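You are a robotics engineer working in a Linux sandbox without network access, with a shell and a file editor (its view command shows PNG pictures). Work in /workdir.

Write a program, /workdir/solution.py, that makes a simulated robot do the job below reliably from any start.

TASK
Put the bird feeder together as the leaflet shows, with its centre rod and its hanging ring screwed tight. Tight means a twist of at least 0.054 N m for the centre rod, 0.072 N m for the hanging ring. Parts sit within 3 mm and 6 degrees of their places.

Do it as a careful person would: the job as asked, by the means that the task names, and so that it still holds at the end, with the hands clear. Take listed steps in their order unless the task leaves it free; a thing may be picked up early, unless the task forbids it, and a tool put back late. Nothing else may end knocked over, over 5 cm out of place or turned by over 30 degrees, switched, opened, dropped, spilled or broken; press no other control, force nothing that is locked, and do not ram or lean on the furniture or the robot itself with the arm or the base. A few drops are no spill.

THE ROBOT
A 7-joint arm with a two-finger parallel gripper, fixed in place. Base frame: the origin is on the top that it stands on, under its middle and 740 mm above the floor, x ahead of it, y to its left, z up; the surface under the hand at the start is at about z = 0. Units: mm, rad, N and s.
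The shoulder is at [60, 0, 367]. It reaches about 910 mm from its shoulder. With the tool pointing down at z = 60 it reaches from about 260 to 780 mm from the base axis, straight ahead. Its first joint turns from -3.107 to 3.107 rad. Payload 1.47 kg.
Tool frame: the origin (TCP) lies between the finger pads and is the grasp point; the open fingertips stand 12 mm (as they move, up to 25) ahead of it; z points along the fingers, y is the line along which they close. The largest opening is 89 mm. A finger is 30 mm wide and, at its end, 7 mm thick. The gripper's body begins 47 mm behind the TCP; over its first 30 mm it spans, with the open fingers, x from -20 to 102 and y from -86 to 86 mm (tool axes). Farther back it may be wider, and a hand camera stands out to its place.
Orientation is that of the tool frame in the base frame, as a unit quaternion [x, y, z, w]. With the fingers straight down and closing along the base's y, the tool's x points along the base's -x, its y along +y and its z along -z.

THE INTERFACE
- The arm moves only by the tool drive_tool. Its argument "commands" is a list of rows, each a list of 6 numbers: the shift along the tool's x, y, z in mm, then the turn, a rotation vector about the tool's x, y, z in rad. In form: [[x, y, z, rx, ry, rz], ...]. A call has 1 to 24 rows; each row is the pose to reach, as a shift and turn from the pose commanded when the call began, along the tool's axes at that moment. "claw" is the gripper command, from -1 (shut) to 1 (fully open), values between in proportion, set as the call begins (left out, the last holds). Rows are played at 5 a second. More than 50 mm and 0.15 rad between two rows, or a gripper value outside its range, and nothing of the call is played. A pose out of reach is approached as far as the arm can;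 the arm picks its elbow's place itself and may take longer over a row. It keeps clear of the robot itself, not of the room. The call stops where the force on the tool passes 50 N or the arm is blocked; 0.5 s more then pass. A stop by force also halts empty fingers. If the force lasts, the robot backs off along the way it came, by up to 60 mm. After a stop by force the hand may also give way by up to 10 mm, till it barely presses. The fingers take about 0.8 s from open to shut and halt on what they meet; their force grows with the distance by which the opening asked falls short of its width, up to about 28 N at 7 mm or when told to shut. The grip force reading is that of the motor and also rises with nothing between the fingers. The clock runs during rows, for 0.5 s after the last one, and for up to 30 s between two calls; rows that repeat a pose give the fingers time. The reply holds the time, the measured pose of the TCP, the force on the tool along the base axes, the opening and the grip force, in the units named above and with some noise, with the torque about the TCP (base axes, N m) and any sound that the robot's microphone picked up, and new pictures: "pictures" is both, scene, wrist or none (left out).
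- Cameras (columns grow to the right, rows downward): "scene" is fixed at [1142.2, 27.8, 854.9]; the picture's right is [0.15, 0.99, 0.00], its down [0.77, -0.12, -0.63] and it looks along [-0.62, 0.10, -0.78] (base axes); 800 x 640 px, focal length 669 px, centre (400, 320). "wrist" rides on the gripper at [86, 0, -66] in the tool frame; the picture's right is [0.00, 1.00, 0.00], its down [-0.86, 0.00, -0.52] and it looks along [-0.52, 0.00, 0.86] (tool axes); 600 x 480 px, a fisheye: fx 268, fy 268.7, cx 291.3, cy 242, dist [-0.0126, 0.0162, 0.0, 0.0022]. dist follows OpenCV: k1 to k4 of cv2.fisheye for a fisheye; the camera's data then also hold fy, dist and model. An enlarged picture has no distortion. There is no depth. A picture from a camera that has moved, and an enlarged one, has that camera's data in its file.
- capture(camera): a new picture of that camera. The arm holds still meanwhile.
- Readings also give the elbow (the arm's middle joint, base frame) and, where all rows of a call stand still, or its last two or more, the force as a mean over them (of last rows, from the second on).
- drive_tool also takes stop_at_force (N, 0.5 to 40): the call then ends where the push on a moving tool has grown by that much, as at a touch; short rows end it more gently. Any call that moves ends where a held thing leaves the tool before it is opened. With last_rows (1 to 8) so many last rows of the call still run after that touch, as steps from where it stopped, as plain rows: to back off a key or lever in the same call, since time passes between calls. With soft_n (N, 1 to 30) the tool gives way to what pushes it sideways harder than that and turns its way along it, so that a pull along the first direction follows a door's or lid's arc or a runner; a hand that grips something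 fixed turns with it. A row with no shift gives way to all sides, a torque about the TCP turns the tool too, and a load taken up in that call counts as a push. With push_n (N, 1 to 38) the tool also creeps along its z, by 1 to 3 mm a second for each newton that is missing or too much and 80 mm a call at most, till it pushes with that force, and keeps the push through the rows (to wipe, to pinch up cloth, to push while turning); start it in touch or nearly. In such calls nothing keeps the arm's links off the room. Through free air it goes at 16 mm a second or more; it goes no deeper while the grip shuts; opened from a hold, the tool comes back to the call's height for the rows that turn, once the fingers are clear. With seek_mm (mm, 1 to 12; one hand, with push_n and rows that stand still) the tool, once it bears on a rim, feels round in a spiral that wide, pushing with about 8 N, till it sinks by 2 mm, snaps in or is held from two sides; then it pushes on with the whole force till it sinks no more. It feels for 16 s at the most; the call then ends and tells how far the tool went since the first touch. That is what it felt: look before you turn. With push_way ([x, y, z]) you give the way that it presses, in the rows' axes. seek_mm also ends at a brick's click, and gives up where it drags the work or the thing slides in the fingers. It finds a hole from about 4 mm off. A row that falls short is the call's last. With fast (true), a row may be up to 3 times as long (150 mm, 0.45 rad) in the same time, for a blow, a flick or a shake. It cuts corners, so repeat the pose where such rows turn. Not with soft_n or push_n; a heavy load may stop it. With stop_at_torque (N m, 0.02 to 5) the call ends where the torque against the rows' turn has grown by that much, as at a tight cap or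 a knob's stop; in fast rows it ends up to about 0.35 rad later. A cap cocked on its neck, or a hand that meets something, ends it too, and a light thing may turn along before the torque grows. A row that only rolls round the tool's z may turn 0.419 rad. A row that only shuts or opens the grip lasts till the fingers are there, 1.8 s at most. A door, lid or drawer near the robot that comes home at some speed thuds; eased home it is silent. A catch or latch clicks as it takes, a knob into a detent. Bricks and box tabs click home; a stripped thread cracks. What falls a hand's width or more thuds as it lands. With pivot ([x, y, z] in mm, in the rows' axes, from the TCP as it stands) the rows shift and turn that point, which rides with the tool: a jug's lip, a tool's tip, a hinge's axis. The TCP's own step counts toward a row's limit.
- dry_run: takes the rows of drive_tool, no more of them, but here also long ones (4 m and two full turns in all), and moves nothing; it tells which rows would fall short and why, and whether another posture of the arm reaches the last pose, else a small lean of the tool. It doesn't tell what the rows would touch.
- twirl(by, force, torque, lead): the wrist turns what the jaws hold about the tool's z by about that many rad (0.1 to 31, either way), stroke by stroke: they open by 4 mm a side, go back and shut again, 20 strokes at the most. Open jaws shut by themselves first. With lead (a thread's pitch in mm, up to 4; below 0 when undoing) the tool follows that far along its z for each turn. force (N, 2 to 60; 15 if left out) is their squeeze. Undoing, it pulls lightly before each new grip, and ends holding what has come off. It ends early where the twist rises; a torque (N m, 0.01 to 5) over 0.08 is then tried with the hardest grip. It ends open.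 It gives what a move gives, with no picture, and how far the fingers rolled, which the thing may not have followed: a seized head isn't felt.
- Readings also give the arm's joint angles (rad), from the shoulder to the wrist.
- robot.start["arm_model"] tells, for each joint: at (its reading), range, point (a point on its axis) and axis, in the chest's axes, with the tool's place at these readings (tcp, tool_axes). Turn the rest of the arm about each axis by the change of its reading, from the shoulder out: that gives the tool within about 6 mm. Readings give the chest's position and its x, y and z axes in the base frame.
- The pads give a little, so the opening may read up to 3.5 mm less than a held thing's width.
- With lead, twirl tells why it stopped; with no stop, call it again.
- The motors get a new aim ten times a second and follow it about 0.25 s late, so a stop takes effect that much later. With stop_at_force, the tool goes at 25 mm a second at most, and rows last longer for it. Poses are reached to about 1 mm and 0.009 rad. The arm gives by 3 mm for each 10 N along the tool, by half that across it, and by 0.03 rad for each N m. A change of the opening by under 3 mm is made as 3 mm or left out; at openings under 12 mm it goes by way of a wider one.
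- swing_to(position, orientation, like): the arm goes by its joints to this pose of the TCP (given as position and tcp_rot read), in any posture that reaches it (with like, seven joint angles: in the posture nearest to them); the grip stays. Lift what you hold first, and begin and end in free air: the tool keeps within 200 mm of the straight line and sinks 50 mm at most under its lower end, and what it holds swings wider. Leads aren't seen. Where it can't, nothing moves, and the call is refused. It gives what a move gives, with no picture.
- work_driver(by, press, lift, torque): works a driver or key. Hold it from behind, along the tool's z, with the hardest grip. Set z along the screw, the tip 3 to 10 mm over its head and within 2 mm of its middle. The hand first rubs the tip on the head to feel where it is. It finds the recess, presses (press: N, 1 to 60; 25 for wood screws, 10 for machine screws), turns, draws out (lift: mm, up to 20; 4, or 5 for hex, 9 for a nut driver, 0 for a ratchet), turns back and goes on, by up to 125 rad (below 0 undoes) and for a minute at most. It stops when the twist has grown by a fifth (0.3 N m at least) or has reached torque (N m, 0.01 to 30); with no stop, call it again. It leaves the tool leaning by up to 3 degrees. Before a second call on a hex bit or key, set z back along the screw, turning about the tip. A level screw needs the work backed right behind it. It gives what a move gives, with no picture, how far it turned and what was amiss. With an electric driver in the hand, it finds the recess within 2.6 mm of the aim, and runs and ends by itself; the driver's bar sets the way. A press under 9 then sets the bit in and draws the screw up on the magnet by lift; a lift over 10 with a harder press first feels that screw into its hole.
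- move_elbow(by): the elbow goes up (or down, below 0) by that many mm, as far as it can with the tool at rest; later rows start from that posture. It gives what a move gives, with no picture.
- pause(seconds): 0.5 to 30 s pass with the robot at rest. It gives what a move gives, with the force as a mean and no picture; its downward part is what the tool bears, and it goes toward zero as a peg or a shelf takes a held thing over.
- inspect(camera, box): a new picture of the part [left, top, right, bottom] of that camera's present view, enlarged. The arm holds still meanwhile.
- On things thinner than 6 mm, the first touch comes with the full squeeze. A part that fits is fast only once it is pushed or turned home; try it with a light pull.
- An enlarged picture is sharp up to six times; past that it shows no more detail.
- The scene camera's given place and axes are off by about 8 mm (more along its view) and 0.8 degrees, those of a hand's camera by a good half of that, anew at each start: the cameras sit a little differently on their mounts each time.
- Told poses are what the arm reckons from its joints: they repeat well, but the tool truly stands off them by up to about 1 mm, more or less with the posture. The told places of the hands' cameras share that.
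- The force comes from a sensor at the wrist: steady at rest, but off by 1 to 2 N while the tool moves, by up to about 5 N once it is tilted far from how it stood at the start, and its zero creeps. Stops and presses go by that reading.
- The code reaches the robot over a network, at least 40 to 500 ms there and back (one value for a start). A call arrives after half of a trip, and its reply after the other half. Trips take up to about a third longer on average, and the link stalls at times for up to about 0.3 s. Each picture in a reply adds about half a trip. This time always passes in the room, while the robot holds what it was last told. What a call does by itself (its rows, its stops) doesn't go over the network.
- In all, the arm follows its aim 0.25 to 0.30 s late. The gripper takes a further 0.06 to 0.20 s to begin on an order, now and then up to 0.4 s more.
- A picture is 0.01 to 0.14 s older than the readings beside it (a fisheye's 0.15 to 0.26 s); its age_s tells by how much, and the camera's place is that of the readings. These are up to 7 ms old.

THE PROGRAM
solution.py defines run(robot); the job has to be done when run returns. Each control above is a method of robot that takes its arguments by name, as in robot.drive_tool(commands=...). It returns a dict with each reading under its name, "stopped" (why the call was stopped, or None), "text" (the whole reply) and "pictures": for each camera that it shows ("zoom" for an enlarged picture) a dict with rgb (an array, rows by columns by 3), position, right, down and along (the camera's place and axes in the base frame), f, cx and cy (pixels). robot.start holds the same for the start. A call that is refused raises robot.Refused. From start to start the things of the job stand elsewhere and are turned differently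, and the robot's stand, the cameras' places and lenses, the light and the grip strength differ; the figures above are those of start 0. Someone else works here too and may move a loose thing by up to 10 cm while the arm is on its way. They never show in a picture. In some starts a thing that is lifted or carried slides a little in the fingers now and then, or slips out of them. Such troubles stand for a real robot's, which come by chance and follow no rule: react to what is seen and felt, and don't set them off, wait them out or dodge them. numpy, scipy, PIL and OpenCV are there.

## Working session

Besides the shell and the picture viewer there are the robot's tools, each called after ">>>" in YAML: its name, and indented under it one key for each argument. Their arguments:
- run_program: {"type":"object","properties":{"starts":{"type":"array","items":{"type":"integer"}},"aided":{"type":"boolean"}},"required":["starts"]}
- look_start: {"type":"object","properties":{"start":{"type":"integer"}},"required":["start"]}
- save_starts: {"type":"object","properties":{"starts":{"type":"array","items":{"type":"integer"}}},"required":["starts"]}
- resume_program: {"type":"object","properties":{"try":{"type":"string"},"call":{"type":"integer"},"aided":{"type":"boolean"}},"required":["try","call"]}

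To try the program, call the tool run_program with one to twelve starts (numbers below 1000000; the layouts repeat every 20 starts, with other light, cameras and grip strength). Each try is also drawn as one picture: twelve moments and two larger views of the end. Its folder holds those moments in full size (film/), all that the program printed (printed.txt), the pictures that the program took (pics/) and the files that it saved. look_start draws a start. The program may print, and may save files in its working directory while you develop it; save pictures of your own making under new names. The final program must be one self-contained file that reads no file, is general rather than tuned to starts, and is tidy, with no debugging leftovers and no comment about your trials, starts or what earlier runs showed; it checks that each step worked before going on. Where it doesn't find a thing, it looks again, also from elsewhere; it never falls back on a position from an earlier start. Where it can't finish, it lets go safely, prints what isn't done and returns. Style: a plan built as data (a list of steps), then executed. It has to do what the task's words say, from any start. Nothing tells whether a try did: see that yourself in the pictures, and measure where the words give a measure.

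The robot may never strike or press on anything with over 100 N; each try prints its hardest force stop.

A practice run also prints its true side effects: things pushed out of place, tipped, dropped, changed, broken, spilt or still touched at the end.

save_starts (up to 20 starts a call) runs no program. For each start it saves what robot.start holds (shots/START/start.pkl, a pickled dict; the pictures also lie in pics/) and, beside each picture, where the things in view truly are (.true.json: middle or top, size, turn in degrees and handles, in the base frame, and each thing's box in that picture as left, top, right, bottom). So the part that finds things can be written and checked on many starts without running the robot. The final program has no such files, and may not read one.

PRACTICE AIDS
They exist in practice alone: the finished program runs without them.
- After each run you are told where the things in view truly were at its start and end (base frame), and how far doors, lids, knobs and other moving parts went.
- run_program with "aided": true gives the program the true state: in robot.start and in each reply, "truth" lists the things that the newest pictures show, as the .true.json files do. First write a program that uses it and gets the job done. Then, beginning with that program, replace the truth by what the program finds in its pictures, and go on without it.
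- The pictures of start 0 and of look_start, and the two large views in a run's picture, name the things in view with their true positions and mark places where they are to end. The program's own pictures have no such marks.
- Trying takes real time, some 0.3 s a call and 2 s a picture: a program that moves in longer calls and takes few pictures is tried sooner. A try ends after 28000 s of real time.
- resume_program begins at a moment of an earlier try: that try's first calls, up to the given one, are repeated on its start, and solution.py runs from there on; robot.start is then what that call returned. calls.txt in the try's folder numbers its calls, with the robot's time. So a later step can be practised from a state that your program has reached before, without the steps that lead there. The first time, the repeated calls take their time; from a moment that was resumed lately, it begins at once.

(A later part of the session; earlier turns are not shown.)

```bash
cd /workdir; cat src/d_arm.py
```

```text
# ---------------------------------------------------------------- the arm

LINK_RADIUS = 58.0
LINE, SWING = "line", "swing"
ROUGHLY_KNOWN = {"leaflet": 12.0, "stand": 1.5}
GUIDES = ("base", "rack", "tray")
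FIXED = ("stand", "mast", "room")


class Joints:
    """The arm's model: where its tool and links stand at given joint angles."""

    def __init__(self, start):
        model = start["arm_model"]
        chest = pose(start["chest position"], np.array(start["chest axes"]).T)
        self.points = carry(chest, model["point"])
        self.axes = unit(np.array(model["axis"]) @ chest[:3, :3].T)
        self.tool = chest @ pose(model["tcp"], np.array(model["tool_axes"]).T)
        self.at = np.array(model["at"])
        self.low, self.high = np.array(model["range"]).T + [[0.08], [-0.08]]

    def forward(self, angles):
        """The tool's pose, and a point and the direction of each joint's axis."""
        rotation, shift, points, axes = np.eye(3), np.zeros(3), [], []
        for point, axis, angle in zip(self.points, self.axes, angles - self.at):
            points.append(rotation @ point + shift)
            axes.append(rotation @ axis)
            rotation = rotation @ turn(axis * angle)
            shift = points[-1] - rotation @ point
        return pose(shift, rotation) @ self.tool, np.array(points), np.array(axes)

    def bearing(self, point):
        return np.arctan2(*(point - self.points[0])[1::-1])

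    def wrist_turn(self, tool):
        """About how far the last joint stands from its middle at a tool pose."""
        level = turn(np.cross(tool[:3, 2], -UP)) @ tool[:3, :3]
        return wrap(self.bearing(carry(tool, (0, 0, -200))) - heading(level))

    def solve(self, tool):
        """Joint angles for a tool pose with the elbow and the forearm about upright, or None."""
        angles = np.array([self.bearing(carry(tool, (0, 0, -200))), 0, 0, 2.1, 0, 1.1, self.wrist_turn(tool)])
        upright = np.diag([0, 0, 0.02, 0, 0.012, 0, 0])
        for _ in range(25):
            now, points, axes = self.forward(angles)
            miss = np.r_[(tool - now)[:3, 3] / 300, cv2.Rodrigues(tool[:3, :3] @ now[:3, :3].T)[0][:, 0]]
            slopes = np.r_[np.cross(axes, now[:3, 3] - points).T / 300, axes.T, upright]
            step = np.linalg.solve(slopes.T @ slopes + 1e-4 * np.eye(7), slopes.T @ np.r_[miss, -upright @ angles])
            if norm(miss) < 3e-3 and norm(step) < 0.03:
                return angles
            angles = np.clip(angles + step * min(1.0, 0.5 / norm(step)), self.low, self.high)
        return None

    def strain(self, angles):
        """How awkward a posture is: near a joint's end, stretched out at elbow or wrist, or twisted."""
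        room = np.minimum(angles - self.low, self.high - angles)
        stretch = max(0.75 - angles[3], 0) + max(0.35 - abs(angles[5]), 0)
        return np.maximum(0.45 - room, 0).sum() + stretch + 0.1 * (angles[2] ** 2 + angles[4] ** 2)

    def links(self, angles):
        """Points along the middle of the arm, from the shoulder to the hand; elbow and wrist bulge to one side."""
        tool, points, axes = self.forward(angles)
        chain = [points[1], points[2], points[3], points[3] - 70 * axes[3], points[5] - 170 * axes[4],
                 points[5] - 50 * axes[5], points[5] + 15 * axes[5], carry(tool, (0, 0, -245)), carry(tool, (0, 0, -170))]
        return np.vstack([along(a, b, 30) for a, b in zip(chain, chain[1:])])


def between(start, goal, share):
    """The pose at a share of the straight way from start to goal."""
    return start @ pose(share * carry(inv(start), goal[:3, 3]), share * turn_of(inv(start) @ goal))


def distance(a, b):
    """How unlike two poses are, with a turn counted 100 mm out from its axis."""
    return apart(a, b) + 100 * norm(turn_of(inv(a) @ b))


def backed(tool, length):
    return tool @ pose((0, 0, -length))


class Arm:
    """Moves the arm, works the fingers and takes pictures.

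    held is the part in the fingers, in the tool's frame; grasp is the opening at which they hold it.
    """

    def __init__(self, robot):
        self.robot = robot
        self.joints = Joints(robot.start)
        self.held = self.grasp = self.scene = None
        self.read(robot.start)
        self.mount = inv(self.tool) @ told_pose(robot.start["pictures"]["wrist"])
        self.lens = View(robot.start["pictures"]["wrist"])
        self.tint = self.lens.tint

    def read(self, reply, way=()):
        """Takes in a reply. Rows count from the commanded pose, the aim: it is kept track of along their way."""
        self.tool = pose(reply["position"], Rotation.from_quat(reply["tcp_rot"]).as_matrix())
        if reply["stopped"]:
            way = [between(a, b, share) for a, b in zip(way, way[1:]) for share in np.linspace(0, 1, 21)]
            way = sorted(way, key=lambda at: -distance(at, self.tool))
        close = way and distance(way[-1], self.tool) < 6
        self.aim = between(way[-1], self.tool, 0.15) if close else self.tool
        self.angles = np.array(reply["joint angles"])
        self.opening = reply["finger_gap"]
        self.force, self.moment = np.array(reply["ft_force"]), np.array(reply["moment"])
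        self.stopped = reply["stopped"]
        if self.held and self.opening < 1.2:
            self.held, place = None, self.load.centre
            raise Trouble("the part slipped out of the fingers", place)
        if self.held and self.opening < self.grasp - 2.5:
            fingers, load = Body(hand_shape(round(self.opening + 2)), self.tool), self.load
            slides = (slide for slide in range(40) if gap_between(fingers, Body(load.shape, raised(load.pose, -slide)), 1) > 0)
            self.hold(load.shape, raised(load.pose, -next(slides, 0)))
            raise Trouble("the part has slid in the fingers")
        return reply

    def hold(self, shape, place):
        """Notes that the fingers hold a part, which is now at a pose."""
        self.held, self.grasp = Body(shape, inv(self.tool) @ place), self.opening

    @property
    def hand(self):
        return Body(hand_shape(round(self.opening)), self.tool)

    @property
    def load(self):
        """The part in the fingers, where it is now."""
        return Body(self.held.shape, self.tool @ self.held.pose)

    def drive(self, rows, **options):
        rows = [[float(value) for value in row] for row in rows]
        way = [self.aim] + [self.aim @ pose(row[:3], row[3:]) for row in rows]
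        return self.read(self.robot.drive_tool(commands=rows, **options), way)

    def line(self, goal, stride=35.0, rest=1, **options):
        """Goes straight to a pose; tells whether it got there without a stop."""
        while True:
            change = inv(self.aim) @ goal
            row = np.r_[change[:3, 3], turn_of(change)]
            count = int(max(norm(row[:3]) / stride, norm(row[3:]) / 0.13)) + 1
            shares = np.minimum(np.arange(1, count + rest + 1) / count, 1)[:24]
            self.drive(np.outer(shares, row), **options)
            if self.stopped or shares[-1] == 1:
                return not self.stopped

    def path(self, poses, **options):
        changes = [inv(self.aim) @ at for at in poses]
        self.drive([np.r_[change[:3, 3], turn_of(change)] for change in changes], **options)

    def roll(self, angle, position, stride, **options):
        """Turns the tool about its own z at a position close by, and rests."""
        count = int(abs(angle) / stride) + 1
        shares = np.minimum(np.arange(count + 3) / count, 1)
        self.drive([np.r_[carry(inv(self.aim), position), 0, 0, share * angle] for share in shares], **options)

    def rest(self):
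        """Lets the arm come to rest, so that its readings hold for a picture."""
        self.drive([np.zeros(6)])

    def swing(self, goal, angles):
        orientation = Rotation.from_matrix(goal[:3, :3]).as_quat()
        self.read(self.robot.swing_to(position=goal[:3, 3].tolist(), orientation=orientation.tolist(), like=angles.tolist()), [goal])

    def lift_elbow(self):
        self.read(self.robot.move_elbow(by=250))

    def fingers(self, opening):
        self.drive([np.zeros(6)] * 2, claw=float(np.clip(2 * opening / WIDEST - 1, -1, 1)))

    def enlarge(self, camera, lens, local, margin):
        """A camera's picture, enlarged around some points that are given in its own frame."""
        pixels = lens.pixels(local)
        half = np.clip(np.ptp(pixels, axis=0).max() / 2 + margin * lens.focal[0] / norm(local.mean(0)), 30, 190)
        middle = np.clip((pixels.min(0) + pixels.max(0)) / 2, half, lens.size - half)
        box = np.r_[middle - half, middle + half].astype(int).tolist()
        return self.robot.inspect(camera=camera, box=box)["pictures"]["zoom"]

    def view(self, picture):
        """A picture that the hand camera has just taken."""
        return View(picture, self.tool, self.mount, [Body(hand_shape(round(self.opening), False), self.tool)], self.tint)

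    def look(self, points, margin):
        """The hand camera's view of some points."""
        return self.view(self.enlarge("wrist", self.lens, carry(inv(self.tool @ self.mount), points), margin))

    def watch(self, points, margin):
        """The fixed camera's view of some points."""
        view = View(self.enlarge("scene", self.scene, carry(inv(self.scene.pose), points), margin), covers=[self.hand])
        view.pose = self.scene.pose
        return view


class Space:
    """What stands on the table, and the ways that keep clear of it."""

    def __init__(self, arm):
        self.arm, self.joints = arm, arm.joints
        self.things = {name: Body(SHAPES[name], np.eye(4)) for name in ("stand", "mast")}

    def others(self, *names):
        return [body for name, body in self.things.items() if name not in names]

    def bearer(self, point):
        """The name of the base or the tray that lies under a point, if any."""
        low = (point * (1, 1, 0) + 2 * UP)[None]
        return next((name for name in GUIDES if self.things[name].distance(low)[0] < 0), None)

    def floor_at(self, point):
        bearer = self.bearer(point)
        return SHAPES[bearer].floor if bearer else 0.0

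    def move(self, guide, place):
        """Notes a new place of the base or a tray, and so of all that stands on it."""
        change = level(place) @ inv(self.things[guide].pose)
        for body in [body for body in self.others("leaflet", *FIXED) if self.bearer(body.centre) == guide]:
            body.pose = change @ body.pose

    def clear(self, body, margin, skip=()):
        """Whether a body keeps a margin from the table and the things, and more from the leaflet."""
        if body.vertices[:, 2].min() < min(margin, 10):
            return False
        for name, other in self.things.items():
            need = margin + ROUGHLY_KNOWN.get(name, 0)
            if name not in skip and gap_between(body, other, need) < need:
                return False
        return True

    def vacant(self, kind, place, name):
        """Whether no part, the named one aside, is in the way of one of that kind at a pose."""
        body = Body(SHAPES[kind], place)
        return all(gap_between(body, other, 0) > -1.5 and other.distance(carry(place, body.shape.core)).min() > -0.5
                   for other in self.others(name, *GUIDES))

    def steady(self, name, body):
        """Whether a loose part could rest as it is, with its middle over the points at which something bears it."""
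        points = carry(body.pose, np.vstack([solid.points for solid in body.shape.solids]))
        gaps = np.min([points[:, 2], *(other.distance(points) for other in self.others(name, "leaflet"))], 0)
        feet = points[gaps < np.clip(gaps.min(), 0, 3) + 4] - body.centre
        return (feet @ around(UP, 16).T > -3).any(0).all()

    def links_clear(self, angles, margin):
        links, need = self.joints.links(angles), LINK_RADIUS + margin
        near = [body for body in self.others("stand") if norm(links - body.centre, axis=1).min() < body.shape.radius + need]
        return min([links[:, 2].min()] + [body.distance(links).min() for body in near]) > need

    def hand_clear(self, tool, opening, margin):
        """Whether the hand and its load are clear of everything at a pose."""
        held = self.arm.held
        bodies = [Body(hand_shape(round(opening)), tool)] + ([Body(held.shape, tool @ held.pose)] if held else [])
        return all(self.clear(body, margin) for body in bodies)

    def free(self, tool, angles, opening, margin):
        return self.links_clear(angles, min(margin, 15)) and self.hand_clear(tool, opening, margin)

    def leg(self, start, angles, goal, refused):
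        """How the arm can go from one pose to another: (manner, goal, its angles), or None.

        refused holds the poses that the robot would not swing to.
        """
        ends = self.joints.solve(goal)
        if ends is None:
            return None
        sliding = apart(start, goal) < 270 and norm(turn_of(inv(start) @ goal)) < 0.15
        straight = abs(ends - angles).max() < (1.8 if sliding else 0.7) and (sliding or abs(angles[2]) < 0.35)
        if not straight and any(distance(goal, other) < 1 for other in refused):
            return None
        length = max(apart(start, goal), 200 * abs(ends - angles).max())
        for share in np.linspace(0, 1, int(length / 18) + 2)[1:]:
            now = angles + share * (ends - angles)
            tool = between(start, goal, share) if straight else self.joints.forward(now)[0]
            margin = np.clip(0.25 * length * min(share, 1 - share), 3, 12 if straight else 30)
            if not self.free(tool, now, self.arm.opening, margin):
                return None
        return LINE if straight else SWING, goal, ends

    def route(self, goal, refused):
        """The lowest and most direct way to a pose that is clear, as a list of legs."""
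        start, known = self.arm.tool, {}

        def exits(tool):
            lifts = [(h, raised(tool, h)) for h in (0, 50, 110, 180, 260)]
            return lifts + [(h + 30, backed(tool, h)) for h in (70, 150) if tool[2, 2] > -0.98]

        middles = [(0, None)] + [(cost + 150, tool) for cost, tool in self.waypoints(start, goal)]
        ways = itertools.product(enumerate(exits(start)), enumerate(middles), enumerate(exits(goal)))
        for way in sorted(ways, key=lambda way: sum(cost for _, (cost, _) in way)):
            stops = [((k, index), tool) for k, (index, (_, tool)) in enumerate(way) if index] + [("goal", goal)]
            legs, name, tool, angles = [], "start", start, self.arm.angles
            for next_name, next_tool in stops:
                if (name, next_name) not in known:
                    known[name, next_name] = self.leg(tool, angles, next_tool, refused)
                if known[name, next_name] is None:
                    break
                legs.append(known[name, next_name])
                name, (_, tool, angles) = next_name, legs[-1]
            else:
                return legs
        raise Trouble("there is no clear way for the arm")

    def waypoints(self, start, goal):
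        """Poses high over the middle of the work, with the hand pointing down."""
        middle = self.things["base"].centre if "base" in self.things else start[:3, 3]
        bearing = self.joints.bearing(middle)
        yaw = bearing - (self.joints.wrist_turn(start) + self.joints.wrist_turn(goal)) / 2
        place = self.joints.points[0][:2] + 420 * np.array([np.cos(bearing), np.sin(bearing)])
        return [(z - 350, pose((*place, z), pointing_down(yaw))) for z in (350, 430, 520)]

    def travel(self, goal):
        """Goes through free air to a pose; where the robot refuses a swing, it takes a way without that one."""
        arm, refused = self.arm, []
        if abs(arm.angles[2]) > 0.35 and not self.links_clear(arm.angles, 15):
            arm.lift_elbow()
        for _ in range(8):
            legs = self.route(goal, refused)
            try:
                for manner, tool, angles in legs:
                    if manner == SWING:
                        arm.swing(tool, angles)
                    else:
                        arm.line(tool, 45)
                    if arm.stopped or apart(arm.tool, tool) > 8:
                        raise Trouble(f"the arm stopped on its way: {arm.stopped}")
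                return
            except arm.robot.Refused:
                dbg("swing refused", xyz(tool), angles)
                refused.append(tool)
        raise Trouble("the robot refused every way that was tried")
```

```bash
cd /workdir; cat src/f_planner.py src/g_job.py src/z_run.py
```

```text
# ---------------------------------------------------------------- choosing grips and places

HOVER = 62.0
WRIST_LIMIT, FOREARM_LIMIT = 2.6, 2.3


@dataclass(eq=False)
class Place:
    """Where a part is let go: a pose in the frame of its guide, if any, entered from a height above it.

    It may stop short of that by play. drop tells how far it is meant to slide on down by itself.
    """
    guide: str
    seat: np.ndarray
    entry: float
    play: float = PLAY
    final: bool = False
    drop: float = 0.0

    def short(self, drop):
        return Place(self.guide, raised(self.seat, drop), max(self.entry - drop, 0), drop=drop)


@dataclass
class Move:
    """A way to move a part: its grip, its pose at the start, and its pose at the place in the guide's frame."""
    grip: Grip
    start: np.ndarray
    place: Place
    seat: np.ndarray


class Planner:
    """Chooses grips that are in reach and clear of everything, both where a part is and where it goes."""

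    def __init__(self, space):
        self.space, self.joints, self.things = space, space.joints, space.things
        self.failed = []

    def frame(self, place):
        return self.things[place.guide].pose if place.guide else np.eye(4)

    def effort(self, name, part, grip, lift):
        """The cost of having the hand on a part at a pose, of shifting it by lift, and of leaving it."""
        tool, wide = part @ grip.tool, grip.opening
        if tool[2, 2] > -0.45 or abs(self.joints.wrist_turn(tool)) > WRIST_LIMIT:
            return np.inf
        checks = [(tool, wide, 0.7), (shifted(tool, lift), grip.width, 3), (backed(tool, HOVER), wide, 5), (tool, grip.width, 0.7)]
        checks += [(shifted(tool, length * unit(lift)), grip.width, 2) for length in np.arange(12, norm(lift), 20)]
        checks += [(backed(tool, d), wide, 2) for d in (15, 35)]
        if not all(self.space.clear(Body(hand_shape(round(opening)), at), margin, [name]) for at, opening, margin in checks):
            return np.inf
        postures = [self.joints.solve(at) for at, _, _ in checks[:3]]
        if any(angles is None or abs(angles[4]) > FOREARM_LIMIT for angles in postures) or np.ptp(postures, axis=0).max() > 0.9:
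            return np.inf
        if not all(self.space.links_clear(angles, 5) for angles in postures):
            return np.inf
        hand = Body(hand_shape(round(wide)), tool)
        room = min(gap_between(hand, other, 6) for other in self.space.others(name, *GUIDES))
        distrust = sum(distance(tool, other) < 20 for other in self.failed)
        return 3 * max(map(self.joints.strain, postures)) + 0.15 * (6 - room) + 2 * distrust

    def cheapest(self, name, part, grip, lift):
        """The best of the turns that leave the part the same: its cost, and the part's pose so turned."""
        options = [part @ symmetry for symmetry in KINDS[kind_of(name)].symmetries]
        costs = [0.1 * self.joints.wrist_turn(option @ grip.tool) ** 2 for option in options]
        best = np.inf, part
        for k in np.argsort(costs):
            if costs[k] < best[0] - 0.05:
                best = min(best, (costs[k] + self.effort(name, options[k], grip, lift), options[k]), key=score)
        return best

    def lift(self, name):
        """The shift that frees a part from what it stands in: upward, or outward from under the robot's stand."""
        body = self.things[name]
        way = body.pose[:3, 2] if lean(body.pose) < KINDS[kind_of(name)].wobble + 0.03 else UP
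        if gap_between(Body(body.shape, raised(body.pose, 50)), self.things["stand"], 8) < 8:
            way = unit(body.centre * (1, 1, 0)) + 0.3 * UP
        lifts = [length * way for length in range(15, 190, 10)]
        return next((lift for lift in lifts if self.space.clear(Body(body.shape, shifted(body.pose, lift)), 7, [name])), lifts[1])

    def spots(self, name, tilt, yaws):
        """Free places where a part can rest at a tilt, the easiest to reach first.

        The table is taken to end with the trays, the leaflet and the robot.
        """
        corners = np.vstack([(0, 0, 0), *(self.things[guide].vertices for guide in ("rack", "tray", "leaflet"))])
        sides = ConvexHull(corners[:, :2]).equations
        points = carry(self.things["base"].pose, plane_grid((450, 450), 18).reshape(-1, 3))
        points = points[(points[:, :2] @ sides[:, :2].T + sides[:, 2]).max(1) < -30]
        for body in self.space.others(name, "rack", "tray"):
            points = points[body.distance(points + 7 * UP) > 25]
        spots = []
        for point in sorted(points, key=lambda point: abs(norm((point - self.joints.points[0])[:2]) - 450)):
            for yaw in yaws:
                body = resting(kind_of(name), tilt, yaw, point + self.space.floor_at(point) * UP)
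                if (not any(other == yaw and apart(body.pose, spot.seat) < 60 for other, spot in spots)
                        and self.space.clear(Body(body.shape, raised(body.pose, 7)), 6.5, [name])
                        and self.space.clear(Body(body.shape, raised(body.pose, 11)), 14, [name, "rack", "tray"])):
                    spots.append((yaw, Place(None, body.pose, 2)))
        return [spot for _, spot in spots]

    def places(self, step, tier):
        """Where a part may go: first its seat, then places to stand it for a new grip, then places to lay it."""
        name, kind = step.name, kind_of(step.name)
        entry, tilts = step.mouth - step.seat[2, 3], rad(KINDS[kind].tilts)
        if tier == 0:
            return [Place("base", raised(step.seat, step.thread), entry - step.thread, step.play, final=True)]
        if tier == 2:
            spots = [spot for tilt in tilts[1:] for spot in self.spots(name, tilt, np.arange(8) * np.pi / 4)]
            return spots + [spot.short(5) for spot in spots]
        if kind not in HOLDERS:
            return self.spots(name, 0, np.arange(0, KINDS[kind].turns[1], np.pi / 4))
        holders = [Place("rack", holder, HOLDER_DEPTH[kind]) for holder in HOLDERS[kind]]
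        holders += [Place("base", later.seat, entry, step.play) for later in PLAN[PLAN.index(step) + 1:] if kind_of(later.name) == kind]
        holders = [place for place in holders if self.space.vacant(kind, self.frame(place) @ place.seat, name)]
        return [place.short(8) for place in self.places(step, 0) + holders] if kind == "perch" else holders

    def choose(self, step, in_hand=None, direct=True):
        """The first move of the shortest chain that takes a part to its seat, or None.

        in_hand is the grip if the part is held already. Unless direct, the seat is not the first stop.
        """
        name, grips = step.name, sorted(KINDS[kind_of(step.name)].grips, key=lambda grip: grip.cost)
        places, lift = functools.cache(functools.partial(self.places, step)), None if in_hand else self.lift(name)

        @functools.cache
        def hold(place, grip, taking=True):
            if place:
                part = raised(self.frame(place) @ place.seat, -taking * place.drop)
                return self.cheapest(name, part, grip, (place.entry + taking * place.drop + 20) * UP)
            return (0, None) if in_hand else self.cheapest(name, self.things[name].pose, grip, lift)

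        def link(origin, place, usable):
            best = np.inf, None
            for grip in usable:
                if grip.cost < best[0] and grip.cost + hold(origin, grip)[0] < best[0]:
                    (taking, start), (leaving, seat) = hold(origin, grip), hold(place, grip, False)
                    if grip.cost + taking + leaving < best[0]:
                        best = grip.cost + taking + leaving, Move(grip, start, place, inv(self.frame(place)) @ seat)
            return best[1]

        def onward(origin, tiers, usable):
            for tier in tiers:
                for place in places(tier):
                    move = link(origin, place, usable)
                    if move and (tier == 0 or onward(place, range(tier), grips)):
                        return move
            return None

        return onward(None, range(0 if direct else 1, 3), [in_hand] if in_hand else grips)

# ---------------------------------------------------------------- the job

ATTEMPTS = 24
TOUCH = 8.0
PITCH = 1.0

# While screwing, the hand aims this much too low: its push keeps the base from turning along.
PRESS = 3.0

# Where a part that has landed on a rim is tried next.
POKES = [np.eye(4), spin(0.014), spin(-0.014),
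         *(pose(way) for way in 0.9 * around(UP, 4)), *(pose(way) for way in 1.8 * around(UP, 8))]

# A thread is turned to an ample multiple of its least twist; if the fingers slip before, the lesser one will do.
AMPLE, ENOUGH = 1.75, 1.35


class Job:
    def __init__(self, robot):
        self.arm = Arm(robot)
        self.space = Space(self.arm)
        self.things = self.space.things
        self.sight = Sight(self.arm, self.space)
        self.planner = Planner(self.space)
        self.move, self.misses, self.passed, self.tight = None, 0, collections.Counter(), set()

    @property
    def grip(self):
        """The grip as the part now sits in the fingers."""
        return replace(self.move.grip, tool=inv(self.arm.held.pose))

    def withdraw(self):
        """Draws the hand, and what it holds, out from among the things."""
        arm = self.arm
        for _ in range(8):
            if self.space.hand_clear(arm.tool, arm.opening, 4) and norm(arm.force) < 10:
                return
            arm.line(raised(arm.tool, 25) if arm.held else backed(arm.tool, 25), 5, stop_at_force=15)

    # Taking and letting go

    def hover(self, name, part, grip):
        """Goes to where the open fingers point at a part; part is its pose, turned to suit the grip."""
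        self.things[name].pose = part
        if abs(self.arm.opening - grip.opening) > 3:
            self.arm.fingers(grip.opening)
        self.space.travel(backed(part @ grip.tool, HOVER))
        self.arm.rest()

    def reach(self, name, grip):
        arm, tool = self.arm, self.things[name].pose @ grip.tool
        arm.line(backed(tool, 40), rest=0)
        if not arm.line(tool, 4, stop_at_force=7) and apart(arm.tool, tool) > 2.5:
            self.back_off(grip, "the fingers met something on their way")

    def clamp(self, name, grip):
        self.arm.fingers(KINDS[kind_of(name)].shut)
        dbg("gap", self.arm.opening, self.arm.force)
        if not -min(3.8, 0.6 * grip.width) < self.arm.opening - grip.width < 2.5:
            self.back_off(grip, "the fingers did not close on the part")

    def back_off(self, grip, complaint=None):
        """Opens the fingers and draws them back; with a complaint, that grip is trusted less from now on."""
        arm, tool = self.arm, self.arm.tool
        if arm.opening < grip.opening - 3:
            arm.fingers(grip.opening)
        arm.line(backed(tool, 25), 8, rest=0)
        arm.line(backed(tool, HOVER), rest=3)
        if complaint:
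            self.planner.failed.append(tool)
            raise Trouble(complaint)

    def pass_over(self, name):
        """Takes a spare part in place of one without a grip. When all have had their turn, it is looked for anew."""
        things = self.things
        spares = [other for other in things if kind_of(other) == kind_of(name) and other not in self.sight.feeder]
        self.passed[name] += 1
        if self.passed[name] % len(spares):
            things.update(zip(spares, np.roll([things[other] for other in spares], 1)))
        else:
            self.sight.forget(name)

    def pick(self, step):
        """Takes the part, or else a spare one of its kind, and lifts it clear. If it slides far at that, it is put back."""
        arm, name, things = self.arm, step.name, self.things
        if lean(things[name].pose) > KINDS[kind_of(name)].wobble + 0.06:
            self.sight.study(name)
        self.move = move = self.planner.choose(step)
        if move is None:
            self.pass_over(name)
            raise Trouble("no grip is in reach")
        dbg("plan", name, "final" if move.place.final else move.place.guide, "grip", KINDS[kind_of(name)].grips.index(move.grip), xyz(move.start @ move.grip.tool)[:4])
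        self.hover(name, move.start, move.grip)
        self.sight.confirm(name)
        if apart(things[name].pose, move.start) > 5:
            return
        lift = self.planner.lift(name)
        self.reach(name, move.grip)
        self.clamp(name, move.grip)
        arm.hold(things[name].shape, things.pop(name).pose)
        arm.held.pose[1, 3] = inv(move.grip.tool)[1, 3]
        try:
            lifted = arm.line(shifted(arm.tool, lift), 5, stop_at_force=14)
        except Trouble:
            if arm.held:
                self.let_down()
            raise
        if not lifted:
            raise Trouble(f"the lift was stopped: {arm.stopped}")

    # Putting

    def aim(self, step):
        """Brings the part over its place and measures both; returns the pose that it is to end in."""
        arm = self.arm
        for _ in range(4):
            place, seat = self.move.place, self.move.seat
            goal = self.planner.frame(place) @ seat
            tool = goal @ inv(arm.held.pose)
            self.space.travel(raised(tool, place.entry + 20))
            arm.rest()
            close = arm.look(np.r_[arm.load.vertices, raised(goal, place.entry)[:3, 3] + 30 * around(UP, 6)], 10)
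            frame = self.planner.frame(place)
            if place.guide:
                frame = self.sight.follow(place.guide, [close, arm.look(self.sight.whole(place.guide).vertices, 10)])
            if frame is None:
                self.sight.relocate(place.guide)
                self.replan(step)
                continue
            views = [close, self.sight.side_view(place.guide, frame)]
            if not self.sight.measure_load(views, self.move.grip, doubted=self.misses > 1):
                arm.fingers(0)
                raise Trouble("the part does not show in the fingers")
            goal = frame @ seat
            if distance(goal @ inv(arm.held.pose), tool) < 8:
                return goal
            self.replan(step)
        raise Trouble("the part and its place do not keep still")

    def replan(self, step, direct=True):
        """Plans anew for the part as it now sits in the fingers."""
        move = self.planner.choose(step, self.grip, direct)
        dbg("replan", move and (move.place.final, move.place.guide))
        if move is None:
            raise Trouble("no place is in reach with this grip")
        self.move = move

    def lower(self, goal, place, depth):
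        """Lowers the part into its place.

        It feels for the seat by as much as depth. Where it lands on a rim, it is lifted off and tried a little aside.
        A touch higher than any rim shows that it hangs lower in the fingers than it seemed.
        """
        arm, height, pokes = self.arm, place.entry + 20, list(POKES)
        while pokes:
            tried = goal @ pokes.pop(0)
            tool = tried @ inv(arm.held.pose)
            arm.line(raised(tool, height), 6)
            arm.line(raised(tool, -depth), 1.5, rest=0, stop_at_force=TOUCH)
            before, height = height, (arm.load.pose - goal)[2, 3]
            dbg("lower", (arm.load.pose - goal)[:3, 3], arm.force)
            if height < -3:
                raise Trouble("nothing bears the part in its place")
            if height > place.entry + 3:
                arm.hold(arm.held.shape, raised(arm.load.pose, place.entry - height))
                height = place.entry
            if height < place.play:
                return
            if height < before - 7 and len(pokes) < len(POKES) - 1:
                goal, pokes = tried, POKES[1:]
            height += 2.5
        raise Trouble("the part does not go in")

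    def put(self, step):
        """Sets the part in its place, lets go and looks at it. After repeated misses it is set aside for a new grip."""
        arm, name = self.arm, step.name
        self.misses += 1
        if self.misses > 6:
            raise Trouble("the part was set down", self.set_down(name))
        if self.misses == 4:
            self.replan(step, direct=False)
        goal = self.aim(step)
        place, seat = self.move.place, self.move.seat
        self.lower(goal, place, 0 if place.drop or KINDS[kind_of(name)].shut else 8)
        if place.final and step.thread:
            seat = seat @ spin(-self.start_thread(name))
        self.things[name], arm.held, self.misses = arm.load, None, 0
        self.back_off(self.move.grip)
        if place.guide:
            self.sight.check(name, place.guide, raised(seat, -place.drop), place.entry + place.drop + 4)
        else:
            self.sight.study(name)

    def set_down(self, name):
        """Sets the part on a free spot just as it is held; returns where that was."""
        arm, bearing = self.arm, self.arm.joints.bearing
        for spot in (place.seat[:3, 3] for place in self.planner.spots(name, 0, [0])):
            tool = spin(bearing(spot) - bearing(arm.tool[:3, 3])) @ arm.tool
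            load = Body(arm.held.shape, tool @ arm.held.pose)
            tool = shifted(tool, spot + 15 * UP - (*load.centre[:2], load.vertices[:, 2].min()))
            angles = arm.joints.solve(tool)
            if angles is not None and self.space.free(tool, angles, self.move.grip.opening, 3):
                self.space.travel(raised(tool, 40))
                self.let_down()
                return spot
        raise Trouble("there is no room to set the part down")

    def let_down(self):
        """Lowers the part until something bears it, and lets go."""
        arm = self.arm
        arm.line(raised(arm.tool, -30 - arm.load.vertices[:, 2].min()), 2, stop_at_force=TOUCH)
        arm.held, self.misses = None, 0
        self.back_off(self.move.grip)

    # Screwing

    def start_thread(self, name):
        """Gives a part on its thread a first turn, as far as its grip allows; returns the angle."""
        arm, grip = self.arm, self.grip
        start = arm.aim @ arm.held.pose
        poses = [raised(start @ spin(-angle), -0.5 - PITCH * angle / (2 * np.pi)) for angle in np.arange(0, 1.5, 0.1)]
        poses = poses[:1] + list(itertools.takewhile(lambda part: self.planner.effort(name, part, grip, UP) < 4, poses[1:]))
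        arm.path([part @ grip.tool for part in poses], stop_at_force=12)
        dbg("start thread", len(poses), arm.force, arm.moment, arm.stopped)
        return heading(inv(arm.load.pose) @ start)

    def stroke(self, step, position, zero):
        """Turns to the end of the wrist's way, and on by small steps if the part resists; tells whether it is tight."""
        arm, twists = self.arm, []
        arm.roll(max(np.pi / 2 - arm.joints.wrist_turn(arm.aim), 0), position, 0.3, stop_at_torque=0.08)
        dbg("stroke", arm.tool[:3, 3] - position, arm.force, round(arm.moment[2] - zero, 3), "STOP" if arm.stopped else "")
        if not arm.stopped and arm.moment[2] - zero < 0.6 * step.twist:
            return False
        for _ in range(8):
            arm.roll(0.1, position, 0.3)
            twists.append(arm.moment[2] - zero)
            if sum(twist > AMPLE * step.twist for twist in twists) == 2:
                break
        dbg("twists", np.array(twists) * 1000)
        return np.mean(sorted(twists)[-3:]) > ENOUGH * step.twist

    def on_axis(self, name):
        """A part's pose in the base's frame, set upright on the centre line."""
        local = inv(self.things["base"].pose) @ self.things[name].pose
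        return pose(local[2, 3] * UP, (0, 0, heading(local)))

    def screw(self, step):
        """Screws a part home that stands on its thread, half a turn to each grip."""
        arm, name, part, base = self.arm, step.name, self.things[step.name], self.things["base"]
        grip, wrist_turn = KINDS[kind_of(name)].grips[0], arm.joints.wrist_turn
        around_it = replace(grip, width=2 * norm(part.shape.vertices[:, :2], axis=1).max())
        self.hover(name, self.planner.cheapest(name, base.pose @ self.on_axis(name), grip, UP)[1], grip)
        self.sight.check(name, "base", self.on_axis(name), 6)
        part = self.things[name]
        part.pose = base.pose @ self.on_axis(name)
        self.reach(name, grip)
        for _ in range(2 * step.thread + 10):
            zero, start, position = arm.moment[2], wrist_turn(arm.aim), (part.pose @ grip.tool)[:3, 3]
            self.clamp(name, grip)
            tight = self.stroke(step, position - PRESS * UP, zero)
            angle = wrist_turn(arm.aim) - start
            sunk = min(PITCH * angle / (2 * np.pi), (part.pose - step.seat)[2, 3])
            part.pose = raised(part.pose @ spin(-angle), -sunk)
            if tight:
                dbg("tight with", (part.pose - step.seat)[2, 3].round(2), "mm left")
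                self.back_off(around_it)
                self.sight.check(name, "base", level(self.on_axis(name), step.seat[2, 3]), step.thread + 2)
                if (self.things[name].pose - step.seat)[2, 3] > 2.6:
                    raise Trouble("the part is tight but not down")
                return self.tight.add(name)
            arm.fingers(around_it.opening)
            arm.roll(-np.pi * (wrist_turn(arm.aim) > 0.9), position - sunk * UP, 0.39)
        self.back_off(around_it, "the part does not get tight")

    # The steps

    def is_home(self, step):
        """Whether the part stands in its seat, or on its thread."""
        miss = inv(self.things["base"].pose @ step.seat) @ self.things[step.name].pose
        if step.thread:
            return norm(miss[:2, 3]) < 6 and lean(miss) < 0.2 and miss[2, 3] < step.thread + 3
        return norm(miss[:3, 3]) < 2.6 and lean(miss) < 0.07

    def survey(self):
        for _ in range(3):
            try:
                return self.sight.survey()
            except Trouble as trouble:
                print(f"looking round: {trouble}")
        raise Trouble("the things of the job were not found")

    def fit(self, step):
        """Does whatever the part needs next, until it is in its place."""
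        name = step.name
        clue = self.things["rack" if kind_of(name) in HOLDERS else "tray"].centre
        for _ in range(ATTEMPTS):
            try:
                self.withdraw()
                if self.arm.held:
                    self.put(step)
                elif name not in self.things:
                    self.sight.find(step, clue)
                elif not self.is_home(step):
                    self.pick(step)
                elif step.thread and name not in self.tight:
                    self.screw(step)
                else:
                    seat = level(self.on_axis(name), step.seat[2, 3]) if step.thread else step.seat
                    self.things[name].pose = self.things["base"].pose @ seat
                    return self.sight.feeder.append(name)
            except Trouble as trouble:
                print(f"{name}: {trouble}")
                clue = clue if trouble.place is None else trouble.place
        raise Trouble(f"the {name} could not be fitted")

    def leave(self, name):
        """Sets down what is still in the fingers, on a free spot or else right below, and lifts the hand clear."""
        arm = self.arm
        with contextlib.suppress(Trouble):
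            self.withdraw()
            if arm.held:
                self.set_down(name)
        with contextlib.suppress(Trouble):
            if arm.held:
                self.let_down()
        arm.line(raised(arm.tool, max(300 - arm.tool[2, 3], 0)), 5, stop_at_force=15)


def run(robot):
    job = Job(robot)
    undone = [step.name for step in PLAN]
    try:
        job.survey()
        for step in PLAN:
            job.fit(step)
            undone.remove(step.name)
        undone = job.sight.review()
    except (Trouble, robot.Refused) as trouble:
        print(f"stopped: {trouble}")
        job.leave(undone[0] if undone else None)
    print(f"not done: {', '.join(undone)}" if undone else "the feeder is complete")
```

```bash
cd /workdir; cat src/b_shapes.py
```

```text
# ---------------------------------------------------------------- the things
# A part's frame lies in the middle of its foot, with z up as it stands in the feeder.

TRAY_FLOOR, TRAY_RIM = 4.0, 11.0
SOCKET, SOCKET_TOP, BASE_FLOOR = 40.0, 26.0, 8.0
LEDGE, LEDGE_TOP, PIN = 83.0, 22.0, 28.0
STUD_TOP, ROD_FOOT, ROD_TOP = 24.0, 14.0, 174.0
WIDEST = 89.0
PLAY = 2.3


def base_shape():
    shape = Shape(floor=BASE_FLOOR)
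    shape.block((-73, -73, 0), (73, 73, BASE_FLOOR), seen=False)
    for side in map(spin, QUARTERS):
        shape.block((72, -73, 0), (75, 73, 26), side, seen=False)
        shape.block((74, -38, 0), (91, 38, LEDGE_TOP), side)
        shape.block((SOCKET - 11.3, SOCKET - 11.3, BASE_FLOOR - 1), (SOCKET + 11.3, SOCKET + 11.3, SOCKET_TOP), side)
        shape.square((SOCKET - 9.3,) * 2, (SOCKET + 9.3,) * 2, SOCKET_TOP, side)
        for y in (-PIN, PIN):
            shape.circle(carry(side, (LEDGE, y, LEDGE_TOP)), 3.4)
    shape.round((0, 0, BASE_FLOOR), (0, 0, ROD_FOOT), 5, rims=(False, True))
    shape.round((0, 0, ROD_FOOT), (0, 0, STUD_TOP - 1), 3, rims=(False, False))
    shape.circle((0, 0, STUD_TOP), 2)
    return shape


def rod_shape():
    shape = Shape()
    shape.round((0, 0, 0), (0, 0, 147), 5)
    shape.round((0, 0, 149), (0, 0, 159), 3, rims=(True, False))
    shape.circle((0, 0, 160), 2.0)
    return shape


def funnel_shape(radius, brim, neck, shoulder, top):
    shape = Shape()
    shape.round((0, 0, 0), (0, 0, brim), radius, rims=(True, False))
    shape.round((0, 0, brim), (0, 0, shoulder), radius, neck)
    shape.round((0, 0, shoulder), (0, 0, top), neck, rims=(False, True))
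    shape.circle((0, 0, top), 5.6)
    return shape


def post_shape():
    shape = Shape(flat=True)
    shape.block((-4.2, -4.2, 0), (4.2, 4.2, 100), seen=False)
    for side in map(spin, QUARTERS):
        shape.block((2.2, 2.2, 0), (7.9, 7.9, 100), side, seen=False)
        path = carry(side, [(7.9, 2.2, 0), (7.9, 7.9, 0), (2.2, 7.9, 0)])
        shape.lines += [(point, point + 100 * UP) for point in path]
        shape.lines += [(path[k] + z * UP, path[k + 1] + z * UP) for k in (0, 1) for z in (0, 100)]
        for z in (0, 100):
            notch = carry(side, [(7.9, 2.2, z), (4.2, 2.2, z), (4.2, -2.2, z), (7.9, -2.2, z)])
            shape.lines += list(zip(notch, notch[1:]))
    return shape


def pane_shape():
    shape = Shape(clear=True)
    shape.block((-35.5, -1.5, 0), (35.5, 1.5, 80))
    return shape


def perch_shape():
    shape = Shape()
    shape.round((-43, 0, 36), (43, 0, 36), 6, rims=(False, False))
    for side in (-1, 1):
        shape.circle((side * 44, 0, 36), 5, (1, 0, 0))
        shape.round((side * PIN, 0, 0), (side * PIN, 0, 31), 3, rims=(True, False))
    return shape


def frame_shape():
    shape = Shape()
    shape.block((-52.3, -52.3, 0), (52.3, 52.3, 11.5))
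    shape.round((0, 0, 11.5), (0, 0, 23), 10.7, rims=(False, True))
    shape.circle((0, 0, 23), 5.6)
    for side in map(spin, QUARTERS):
        shape.square((5, 5), (32.6, 32.6), 11.5, side)
    return shape


def washer_shape():
    shape = Shape()
    shape.round((0, 0, 0), (0, 0, 7), 15.45)
    shape.circle((0, 0, 7), 6.3)
    return shape


def ring_shape():
    shape = Shape()
    shape.round((0, 0, 0), (0, 0, 13), 11.9)
    shape.round((0, 0, 13), (0, 0, 16), 11.9, 8.8, rims=(False, True))
    loop = (0, 0, 28) + 13.1 * around((0, 1, 0), 14)
    for a, b in zip(loop, np.roll(loop, 1, 0)):
        shape.round(a, b, 2.8, rims=(False, False))
    return shape


def tray_shape(low, high):
    shape = Shape(floor=TRAY_FLOOR)
    (x0, y0), (x1, y1) = low, high
    shape.block((x0, y0, 0), (x1, y1, TRAY_FLOOR), seen=False)
    for a, b in (((x0, y0), (x1, y0 + 4)), ((x0, y1 - 4), (x1, y1)), ((x0, y0), (x0 + 4, y1)), ((x1 - 4, y0), (x1, y1))):
        shape.block((*a, 0), (*b, TRAY_RIM), seen=False)
    for x in (x0, x1):
        shape.lines.append((np.array([x, y0 + 12, TRAY_RIM]), np.array([x, y1 - 12, TRAY_RIM])))
    for y in (y0, y1):
        shape.lines.append((np.array([x0 + 12, y, TRAY_RIM]), np.array([x1 - 12, y, TRAY_RIM])))
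    return shape


HOLDERS = {
    "rod": [pose((193.5, 0, TRAY_FLOOR))],
    "post": [pose((48 * k, 0, TRAY_FLOOR)) for k in range(4)],
    "pane": [pose((167.6, 73.6 + 47 * k, TRAY_FLOOR)) for k in range(4)],
    "perch": [pose((29.9, 73.6 + 47 * k, TRAY_FLOOR)) for k in range(4)],
}
HOLDER_DEPTH = {"rod": 25.0, "post": 12.0, "pane": 14.0, "perch": 14.0}


def rack_shape():
    """The tray with the holders; its frame lies in the first post's holder."""
    shape = tray_shape((-31.2, -49.7), (225.8, 246))
    for kind, half in (("post", (11, 11)), ("pane", (39, 5)), ("perch", (37.9, 7.8))):
        for holder in HOLDERS[kind]:
            shape.block((-half[0], -half[1], -1), (*half, HOLDER_DEPTH[kind]), holder)
    foot = HOLDERS["rod"][0][:3, 3]
    shape.round(foot, foot + HOLDER_DEPTH["rod"] * UP, 8.7)
    return shape


def leaflet_shape():
    """The standing leaflet; its frame lies in the middle of its lower edge."""
    shape = Shape()
    foot, top, back = (np.array([[-208.0, y, z], [208.0, y, z]]) for y, z in ((0, 0), (140, 267), (200, 0)))
    shape.lump(np.r_[foot, top, top + (0, 4, 0), back])
    shape.lines += [(foot[0], foot[1]), (foot[0], top[0]), (foot[1], top[1]), (top[0], top[1])]
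    sheet = pose((0, -1, 0), (np.arctan2(267, 140), 0, 0))
    shape.square((-186, 196), (-110, 240), 0, sheet)
    shape.square((122, 19), (182, 79), 0, sheet)
    return shape


def stand_shape():
    """The robot's own stand and column, in the base frame."""
    shape = Shape()
    shape.block((-155, -131, 68), (137.5, 217, 101.5), seen=False)
    shape.round((0, 0, 0), (0, 0, 68), 113, rims=(False, False))
    shape.round((60, 0, 102), (60, 0, 420), 60, rims=(False, False))
    return shape


def mast_shape():
    shape = Shape()
    shape.round((-108, 172, 102), (-108, 172, 1000), 30)
    return shape


def room_shape():
    """The room behind the table, where furniture may stand; in the rack's frame."""
    shape = Shape()
    shape.block((-1000, 670, 0), (-80, 1200, 1000), seen=False)
    return shape


def fingertip(opening):
    """How far the fingertips stand ahead of the TCP: they swing on links."""
    return np.sqrt(55.0 ** 2 - (opening / 2 - 9) ** 2) - 30.0


@functools.lru_cache(None)
def hand_shape(opening, camera=True):
    shape = Shape()
    tip, inner = fingertip(opening), opening / 2
    for side in (spin(0), spin(np.pi)):
        rim = [(x * sign, z) for sign in (-1, 1) for x, z in ((15.5, tip - 39), (15.5, tip - 3), (12.5, tip))]
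        shape.lump(carry(side, [(x, y, z) for x, z in rim for y in (inner, inner + 7)]))
        shape.block((-8.5, inner + 6, tip - 42), (8.5, inner + 13.5, tip - 8), side, seen=False)
        links = [(inner + 6, tip - 40), (inner + 20, tip - 40), (min(inner + 52, 87), tip - 62),
                 (min(inner + 52, 87), tip - 82), (45, -85), (12, -46)]
        shape.lump(carry(side, [(x, y, z) for y, z in links for x in (-14, 14)]))
    shape.lump(np.r_[corners((-25, -51, -47), (25, 51, -46)), corners((-37, -51, -150), (37, 51, -149))])
    shape.block((-57, -16, -120), (-30, 16, -78), seen=False)
    if camera:
        shape.lump([(x, y, z) for x, z in ((30, -128), (30, -110), (85, -95), (80, -86)) for y in (-6, 6)])
        shape.lump([(x, y, z) for x, z in ((73, -76), (95, -64), (108, -86), (86, -99)) for y in (-14, 14)])
    return shape


SHAPES = {
    "base": base_shape(), "rod": rod_shape(), "cone": funnel_shape(27, 2.5, 9.5, 20.5, 34), "post": post_shape(),
    "pane": pane_shape(), "perch": perch_shape(), "frame": frame_shape(), "roof": funnel_shape(77.8, 2, 12.8, 22, 40),
    "washer": washer_shape(), "ring": ring_shape(), "rack": rack_shape(), "tray": tray_shape((-128.5, -148.5), (128.5, 148.5)),
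    "leaflet": leaflet_shape(), "stand": stand_shape(), "mast": mast_shape(), "room": room_shape(),
}


# Red and blue against green, and the brightness, as logarithms counted from the table's: usual values and spread.
COLOURS = {
    "frame": ((-0.32, -0.33, -0.45), (0.13, 0.13, 0.5)),
    "cone": ((0.26, -1.0, -0.1), (0.1, 0.3, 0.6)), "ring": ((0.34, -0.95, -0.45), (0.12, 0.35, 0.6)),
    "post": ((0.43, -0.39, -0.55), (0.09, 0.1, 0.45)), "roof": ((0.67, -0.63, -0.5), (0.15, 0.16, 0.7)),
    "perch": ((0.26, -0.37, -0.1), (0.06, 0.08, 0.4)), "washer": ((0.07, -0.02, -1.05), (0.1, 0.13, 0.3)),
    "rod": ((0.08, -0.12, -0.3), (0.13, 0.18, 0.5)), "pane": ((0, -0.04, -0.05), (0.06, 0.09, 0.35)),
}


# ---------------------------------------------------------------- grips and the plan

@dataclass(eq=False)
class Grip:
    """The tool's pose and the point between the pads, in the part's frame; and the part's width there."""
    tool: np.ndarray
    point: tuple
    width: float
    cost: float = 0.0

    @property
    def opening(self):
        return min(self.width + 10, WIDEST)


def grips(point, width, yaws=(0,), pitches=(0,), rolls=(0,), pad=(0, 6), aside=0.0, cost=0.0):
    """Grips that put a point of the part on a point of the pads; angles in degrees.

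    pad tells how far that point lies toward the pads' low corner, and behind their tips.
    aside moves the grip toward the side that the hand leans to.
    """
    made = []
    for yaw, pitch, roll in itertools.product(yaws, pitches, rolls):
        axes = pointing_down(*rad([yaw, pitch, roll]))
        place = np.array(point) - axes @ (-pad[0] * np.sign(pitch), 0, fingertip(width) - pad[1])
        tool = pose(place - aside * unit(axes[:, 2] * (1, 1, 0)), axes)
        made.append(Grip(tool, point, width, cost + (abs(pitch) + abs(roll)) / 30 + 0.1 * (pitch < 0)))
    return made


def either(*angles):
    return [sign * angle for angle in angles for sign in (1, -1)]


@dataclass
class Kind:
    """How a kind of part is handled: the turns that leave it the same, its tilts at rest, its grips.

    The first grip of a part that is screwed lies along its axis. A part that is the same
    upside down has its length given. On a soft part the fingers close only as far as shut.
    In a loose holder, a part can lean to either side by wobble.
    """
    turns: list
    tilts: tuple
    grips: list
    length: float = 0.0
    shut: float = 0.0
    wobble: float = 0.0

    def symmetries(self):
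        ends = [np.eye(4), upended(self.length)] if self.length else [np.eye(4)]
        return [end @ spin(angle) for end in ends for angle in self.turns]


ANY_TURN = list(np.arange(24) * np.pi / 12)
LEANING = either(15, 25, 33, 40, 48)
KINDS = {
    "rod": Kind(ANY_TURN, (0, 90), [
        *grips((0, 0, 135), 10, pad=(0, 12)),
        *grips((0, 0, 132), 10, pitches=LEANING, pad=(0, 11)),
        *grips((0, 0, 105), 10, pitches=either(45, 60), pad=(-11, 4)),
        *grips((0, 0, 80), 10, pitches=either(90), pad=(0, 3.5))]),
    "cone": Kind(ANY_TURN, (0, 119), [
        *grips((0, 0, 28), 19, pitches=(0, *either(15, 28, 38, 44, 52, 58)), pad=(7.5, 4)),
        *grips((0, 0, 28), 19, pitches=either(75, 90), pad=(8.5, 4))]),
    "post": Kind(QUARTERS, (0, 90), [
        *grips((0, 0, 90), 15.8, pad=(0, 10)),
        *grips((0, 0, 88), 15.8, pitches=LEANING, pad=(6, 8)),
        *grips((0, 0, 72), 15.8, pitches=either(40, 50, 60), pad=(-11, 6)),
        *grips((0, 0, 50), 15.8, pitches=either(90), pad=(0, 5))], length=100),
    "pane": Kind([0, np.pi], (0, 90), [
        *grips((0, 0, 72), 3, pitches=either(33, 40, 48), pad=(4, 7)),
        *grips((0, 0, 73), 3, pitches=either(20, 26, 33), pad=(4, 7), aside=10, cost=0.5),
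        *grips((0, 0, 74), 3, pitches=either(15), pad=(4, 6), aside=14, cost=1.2),
        *grips((0, 0, 58), 71, yaws=(90,), pitches=either(45, 55), pad=(-13.7, 1.8)),
        *grips((0, 0, 40), 71, yaws=(90,), pitches=either(90), pad=(0, 0.6)),
        *grips((0, 0, 40), 71, yaws=(90,), pitches=either(65, 77), pad=(-12.5, 0.75), cost=1),
        *grips((0, 0, 40), 80, rolls=either(90), pitches=(0, *either(15, 25, 35)), pad=(12.5, 0.75), cost=0.5)], length=80, wobble=0.089),
    "perch": Kind([0, np.pi], (0, 85), [
        *grips((0, 0, 36), 12, pitches=(0, *either(15, 30)), rolls=(0, *either(14, 20, 26)), pad=(6, 8)),
        *grips((PIN, 0, 21.5), 6, yaws=either(90), pitches=either(45), pad=(-12.2, 3.3)),
        *grips((0, 0, 36), 12, rolls=either(75, 85, 95, 105), pad=(0, 4.5)),
        *grips((PIN, 0, 13), 6, yaws=either(90), pitches=either(85, 95, 105), pad=(0, 2.5), cost=0.5)]),
    "frame": Kind(QUARTERS, (0,), grips((0, 0, 18), 21.4, yaws=range(0, 90, 15), pitches=(0, *LEANING), pad=(10.5, 4.2))),
    "roof": Kind(ANY_TURN, (0,), grips((0, 0, 31), 25.6, pitches=(0, *LEANING), pad=(8, 5))),
    "washer": Kind(ANY_TURN, (0,), grips((0, 0, 5), 30.9, pitches=(0, *LEANING), pad=(9.5, 2.6)), length=7, shut=28),
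    "ring": Kind([0, np.pi], (0, 108), [
        *grips((0, 0, 30), 5.6, pad=(0, 11)),
        *grips((0, 0, 31), 5.6, pitches=LEANING, pad=(4, 8)),
        *grips((0, 0, 8), 23.8, yaws=either(0, 15), pitches=(0, *LEANING), pad=(10, 4), cost=1),
        *grips((0, 0, 28), 31.8, yaws=(90,), pitches=(0, *LEANING), pad=(4, 6), cost=1),
        *grips((0, 0, 28), 31.8, yaws=(90,), pitches=either(52, 60), pad=(-11.5, 3.5), cost=1),
        *grips((0, 0, 28), 31.8, yaws=(90,), pitches=either(100), pad=(0, 3.5))]),
}


@dataclass(eq=False)
class Step:
    """A part goes to its seat in the base's frame, down through a mouth at that height.

    From as high as play over its seat, it slides home by itself. The last mm of the way,
    as many as thread says, are screwed; twist is the least that counts as tight.
    """
    name: str
    seat: np.ndarray
    mouth: float
    play: float = PLAY
    thread: float = 0.0
    twist: float = 0.0


def on_each_side(kind, seat, mouth, play):
    return [Step(f"{kind} {k}", spin(QUARTERS[side]) @ seat, mouth, play) for k, side in enumerate((0, 2, 1, 3), 1)]


PLAN = [
    Step("rod 1", pose((0, 0, ROD_FOOT)), STUD_TOP, thread=4, twist=0.054),
    Step("cone", pose((0, 0, BASE_FLOOR)), ROD_TOP, play=14),
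    *on_each_side("post", pose((SOCKET, SOCKET, BASE_FLOOR)), SOCKET_TOP, play=6),
    *on_each_side("pane", pose((0, SOCKET, SOCKET_TOP)), BASE_FLOOR + 100, play=14),
    *on_each_side("perch", pose((0, LEDGE, 8)), LEDGE_TOP, play=5),
    Step("frame", pose((0, 0, 101)), ROD_TOP, play=3),
    Step("roof", pose((0, 0, 116)), ROD_TOP, play=8),
    Step("washer", pose((0, 0, 156)), ROD_TOP, play=5),
    Step("ring", pose((0, 0, 163)), ROD_TOP, thread=7, twist=0.072),
]
```

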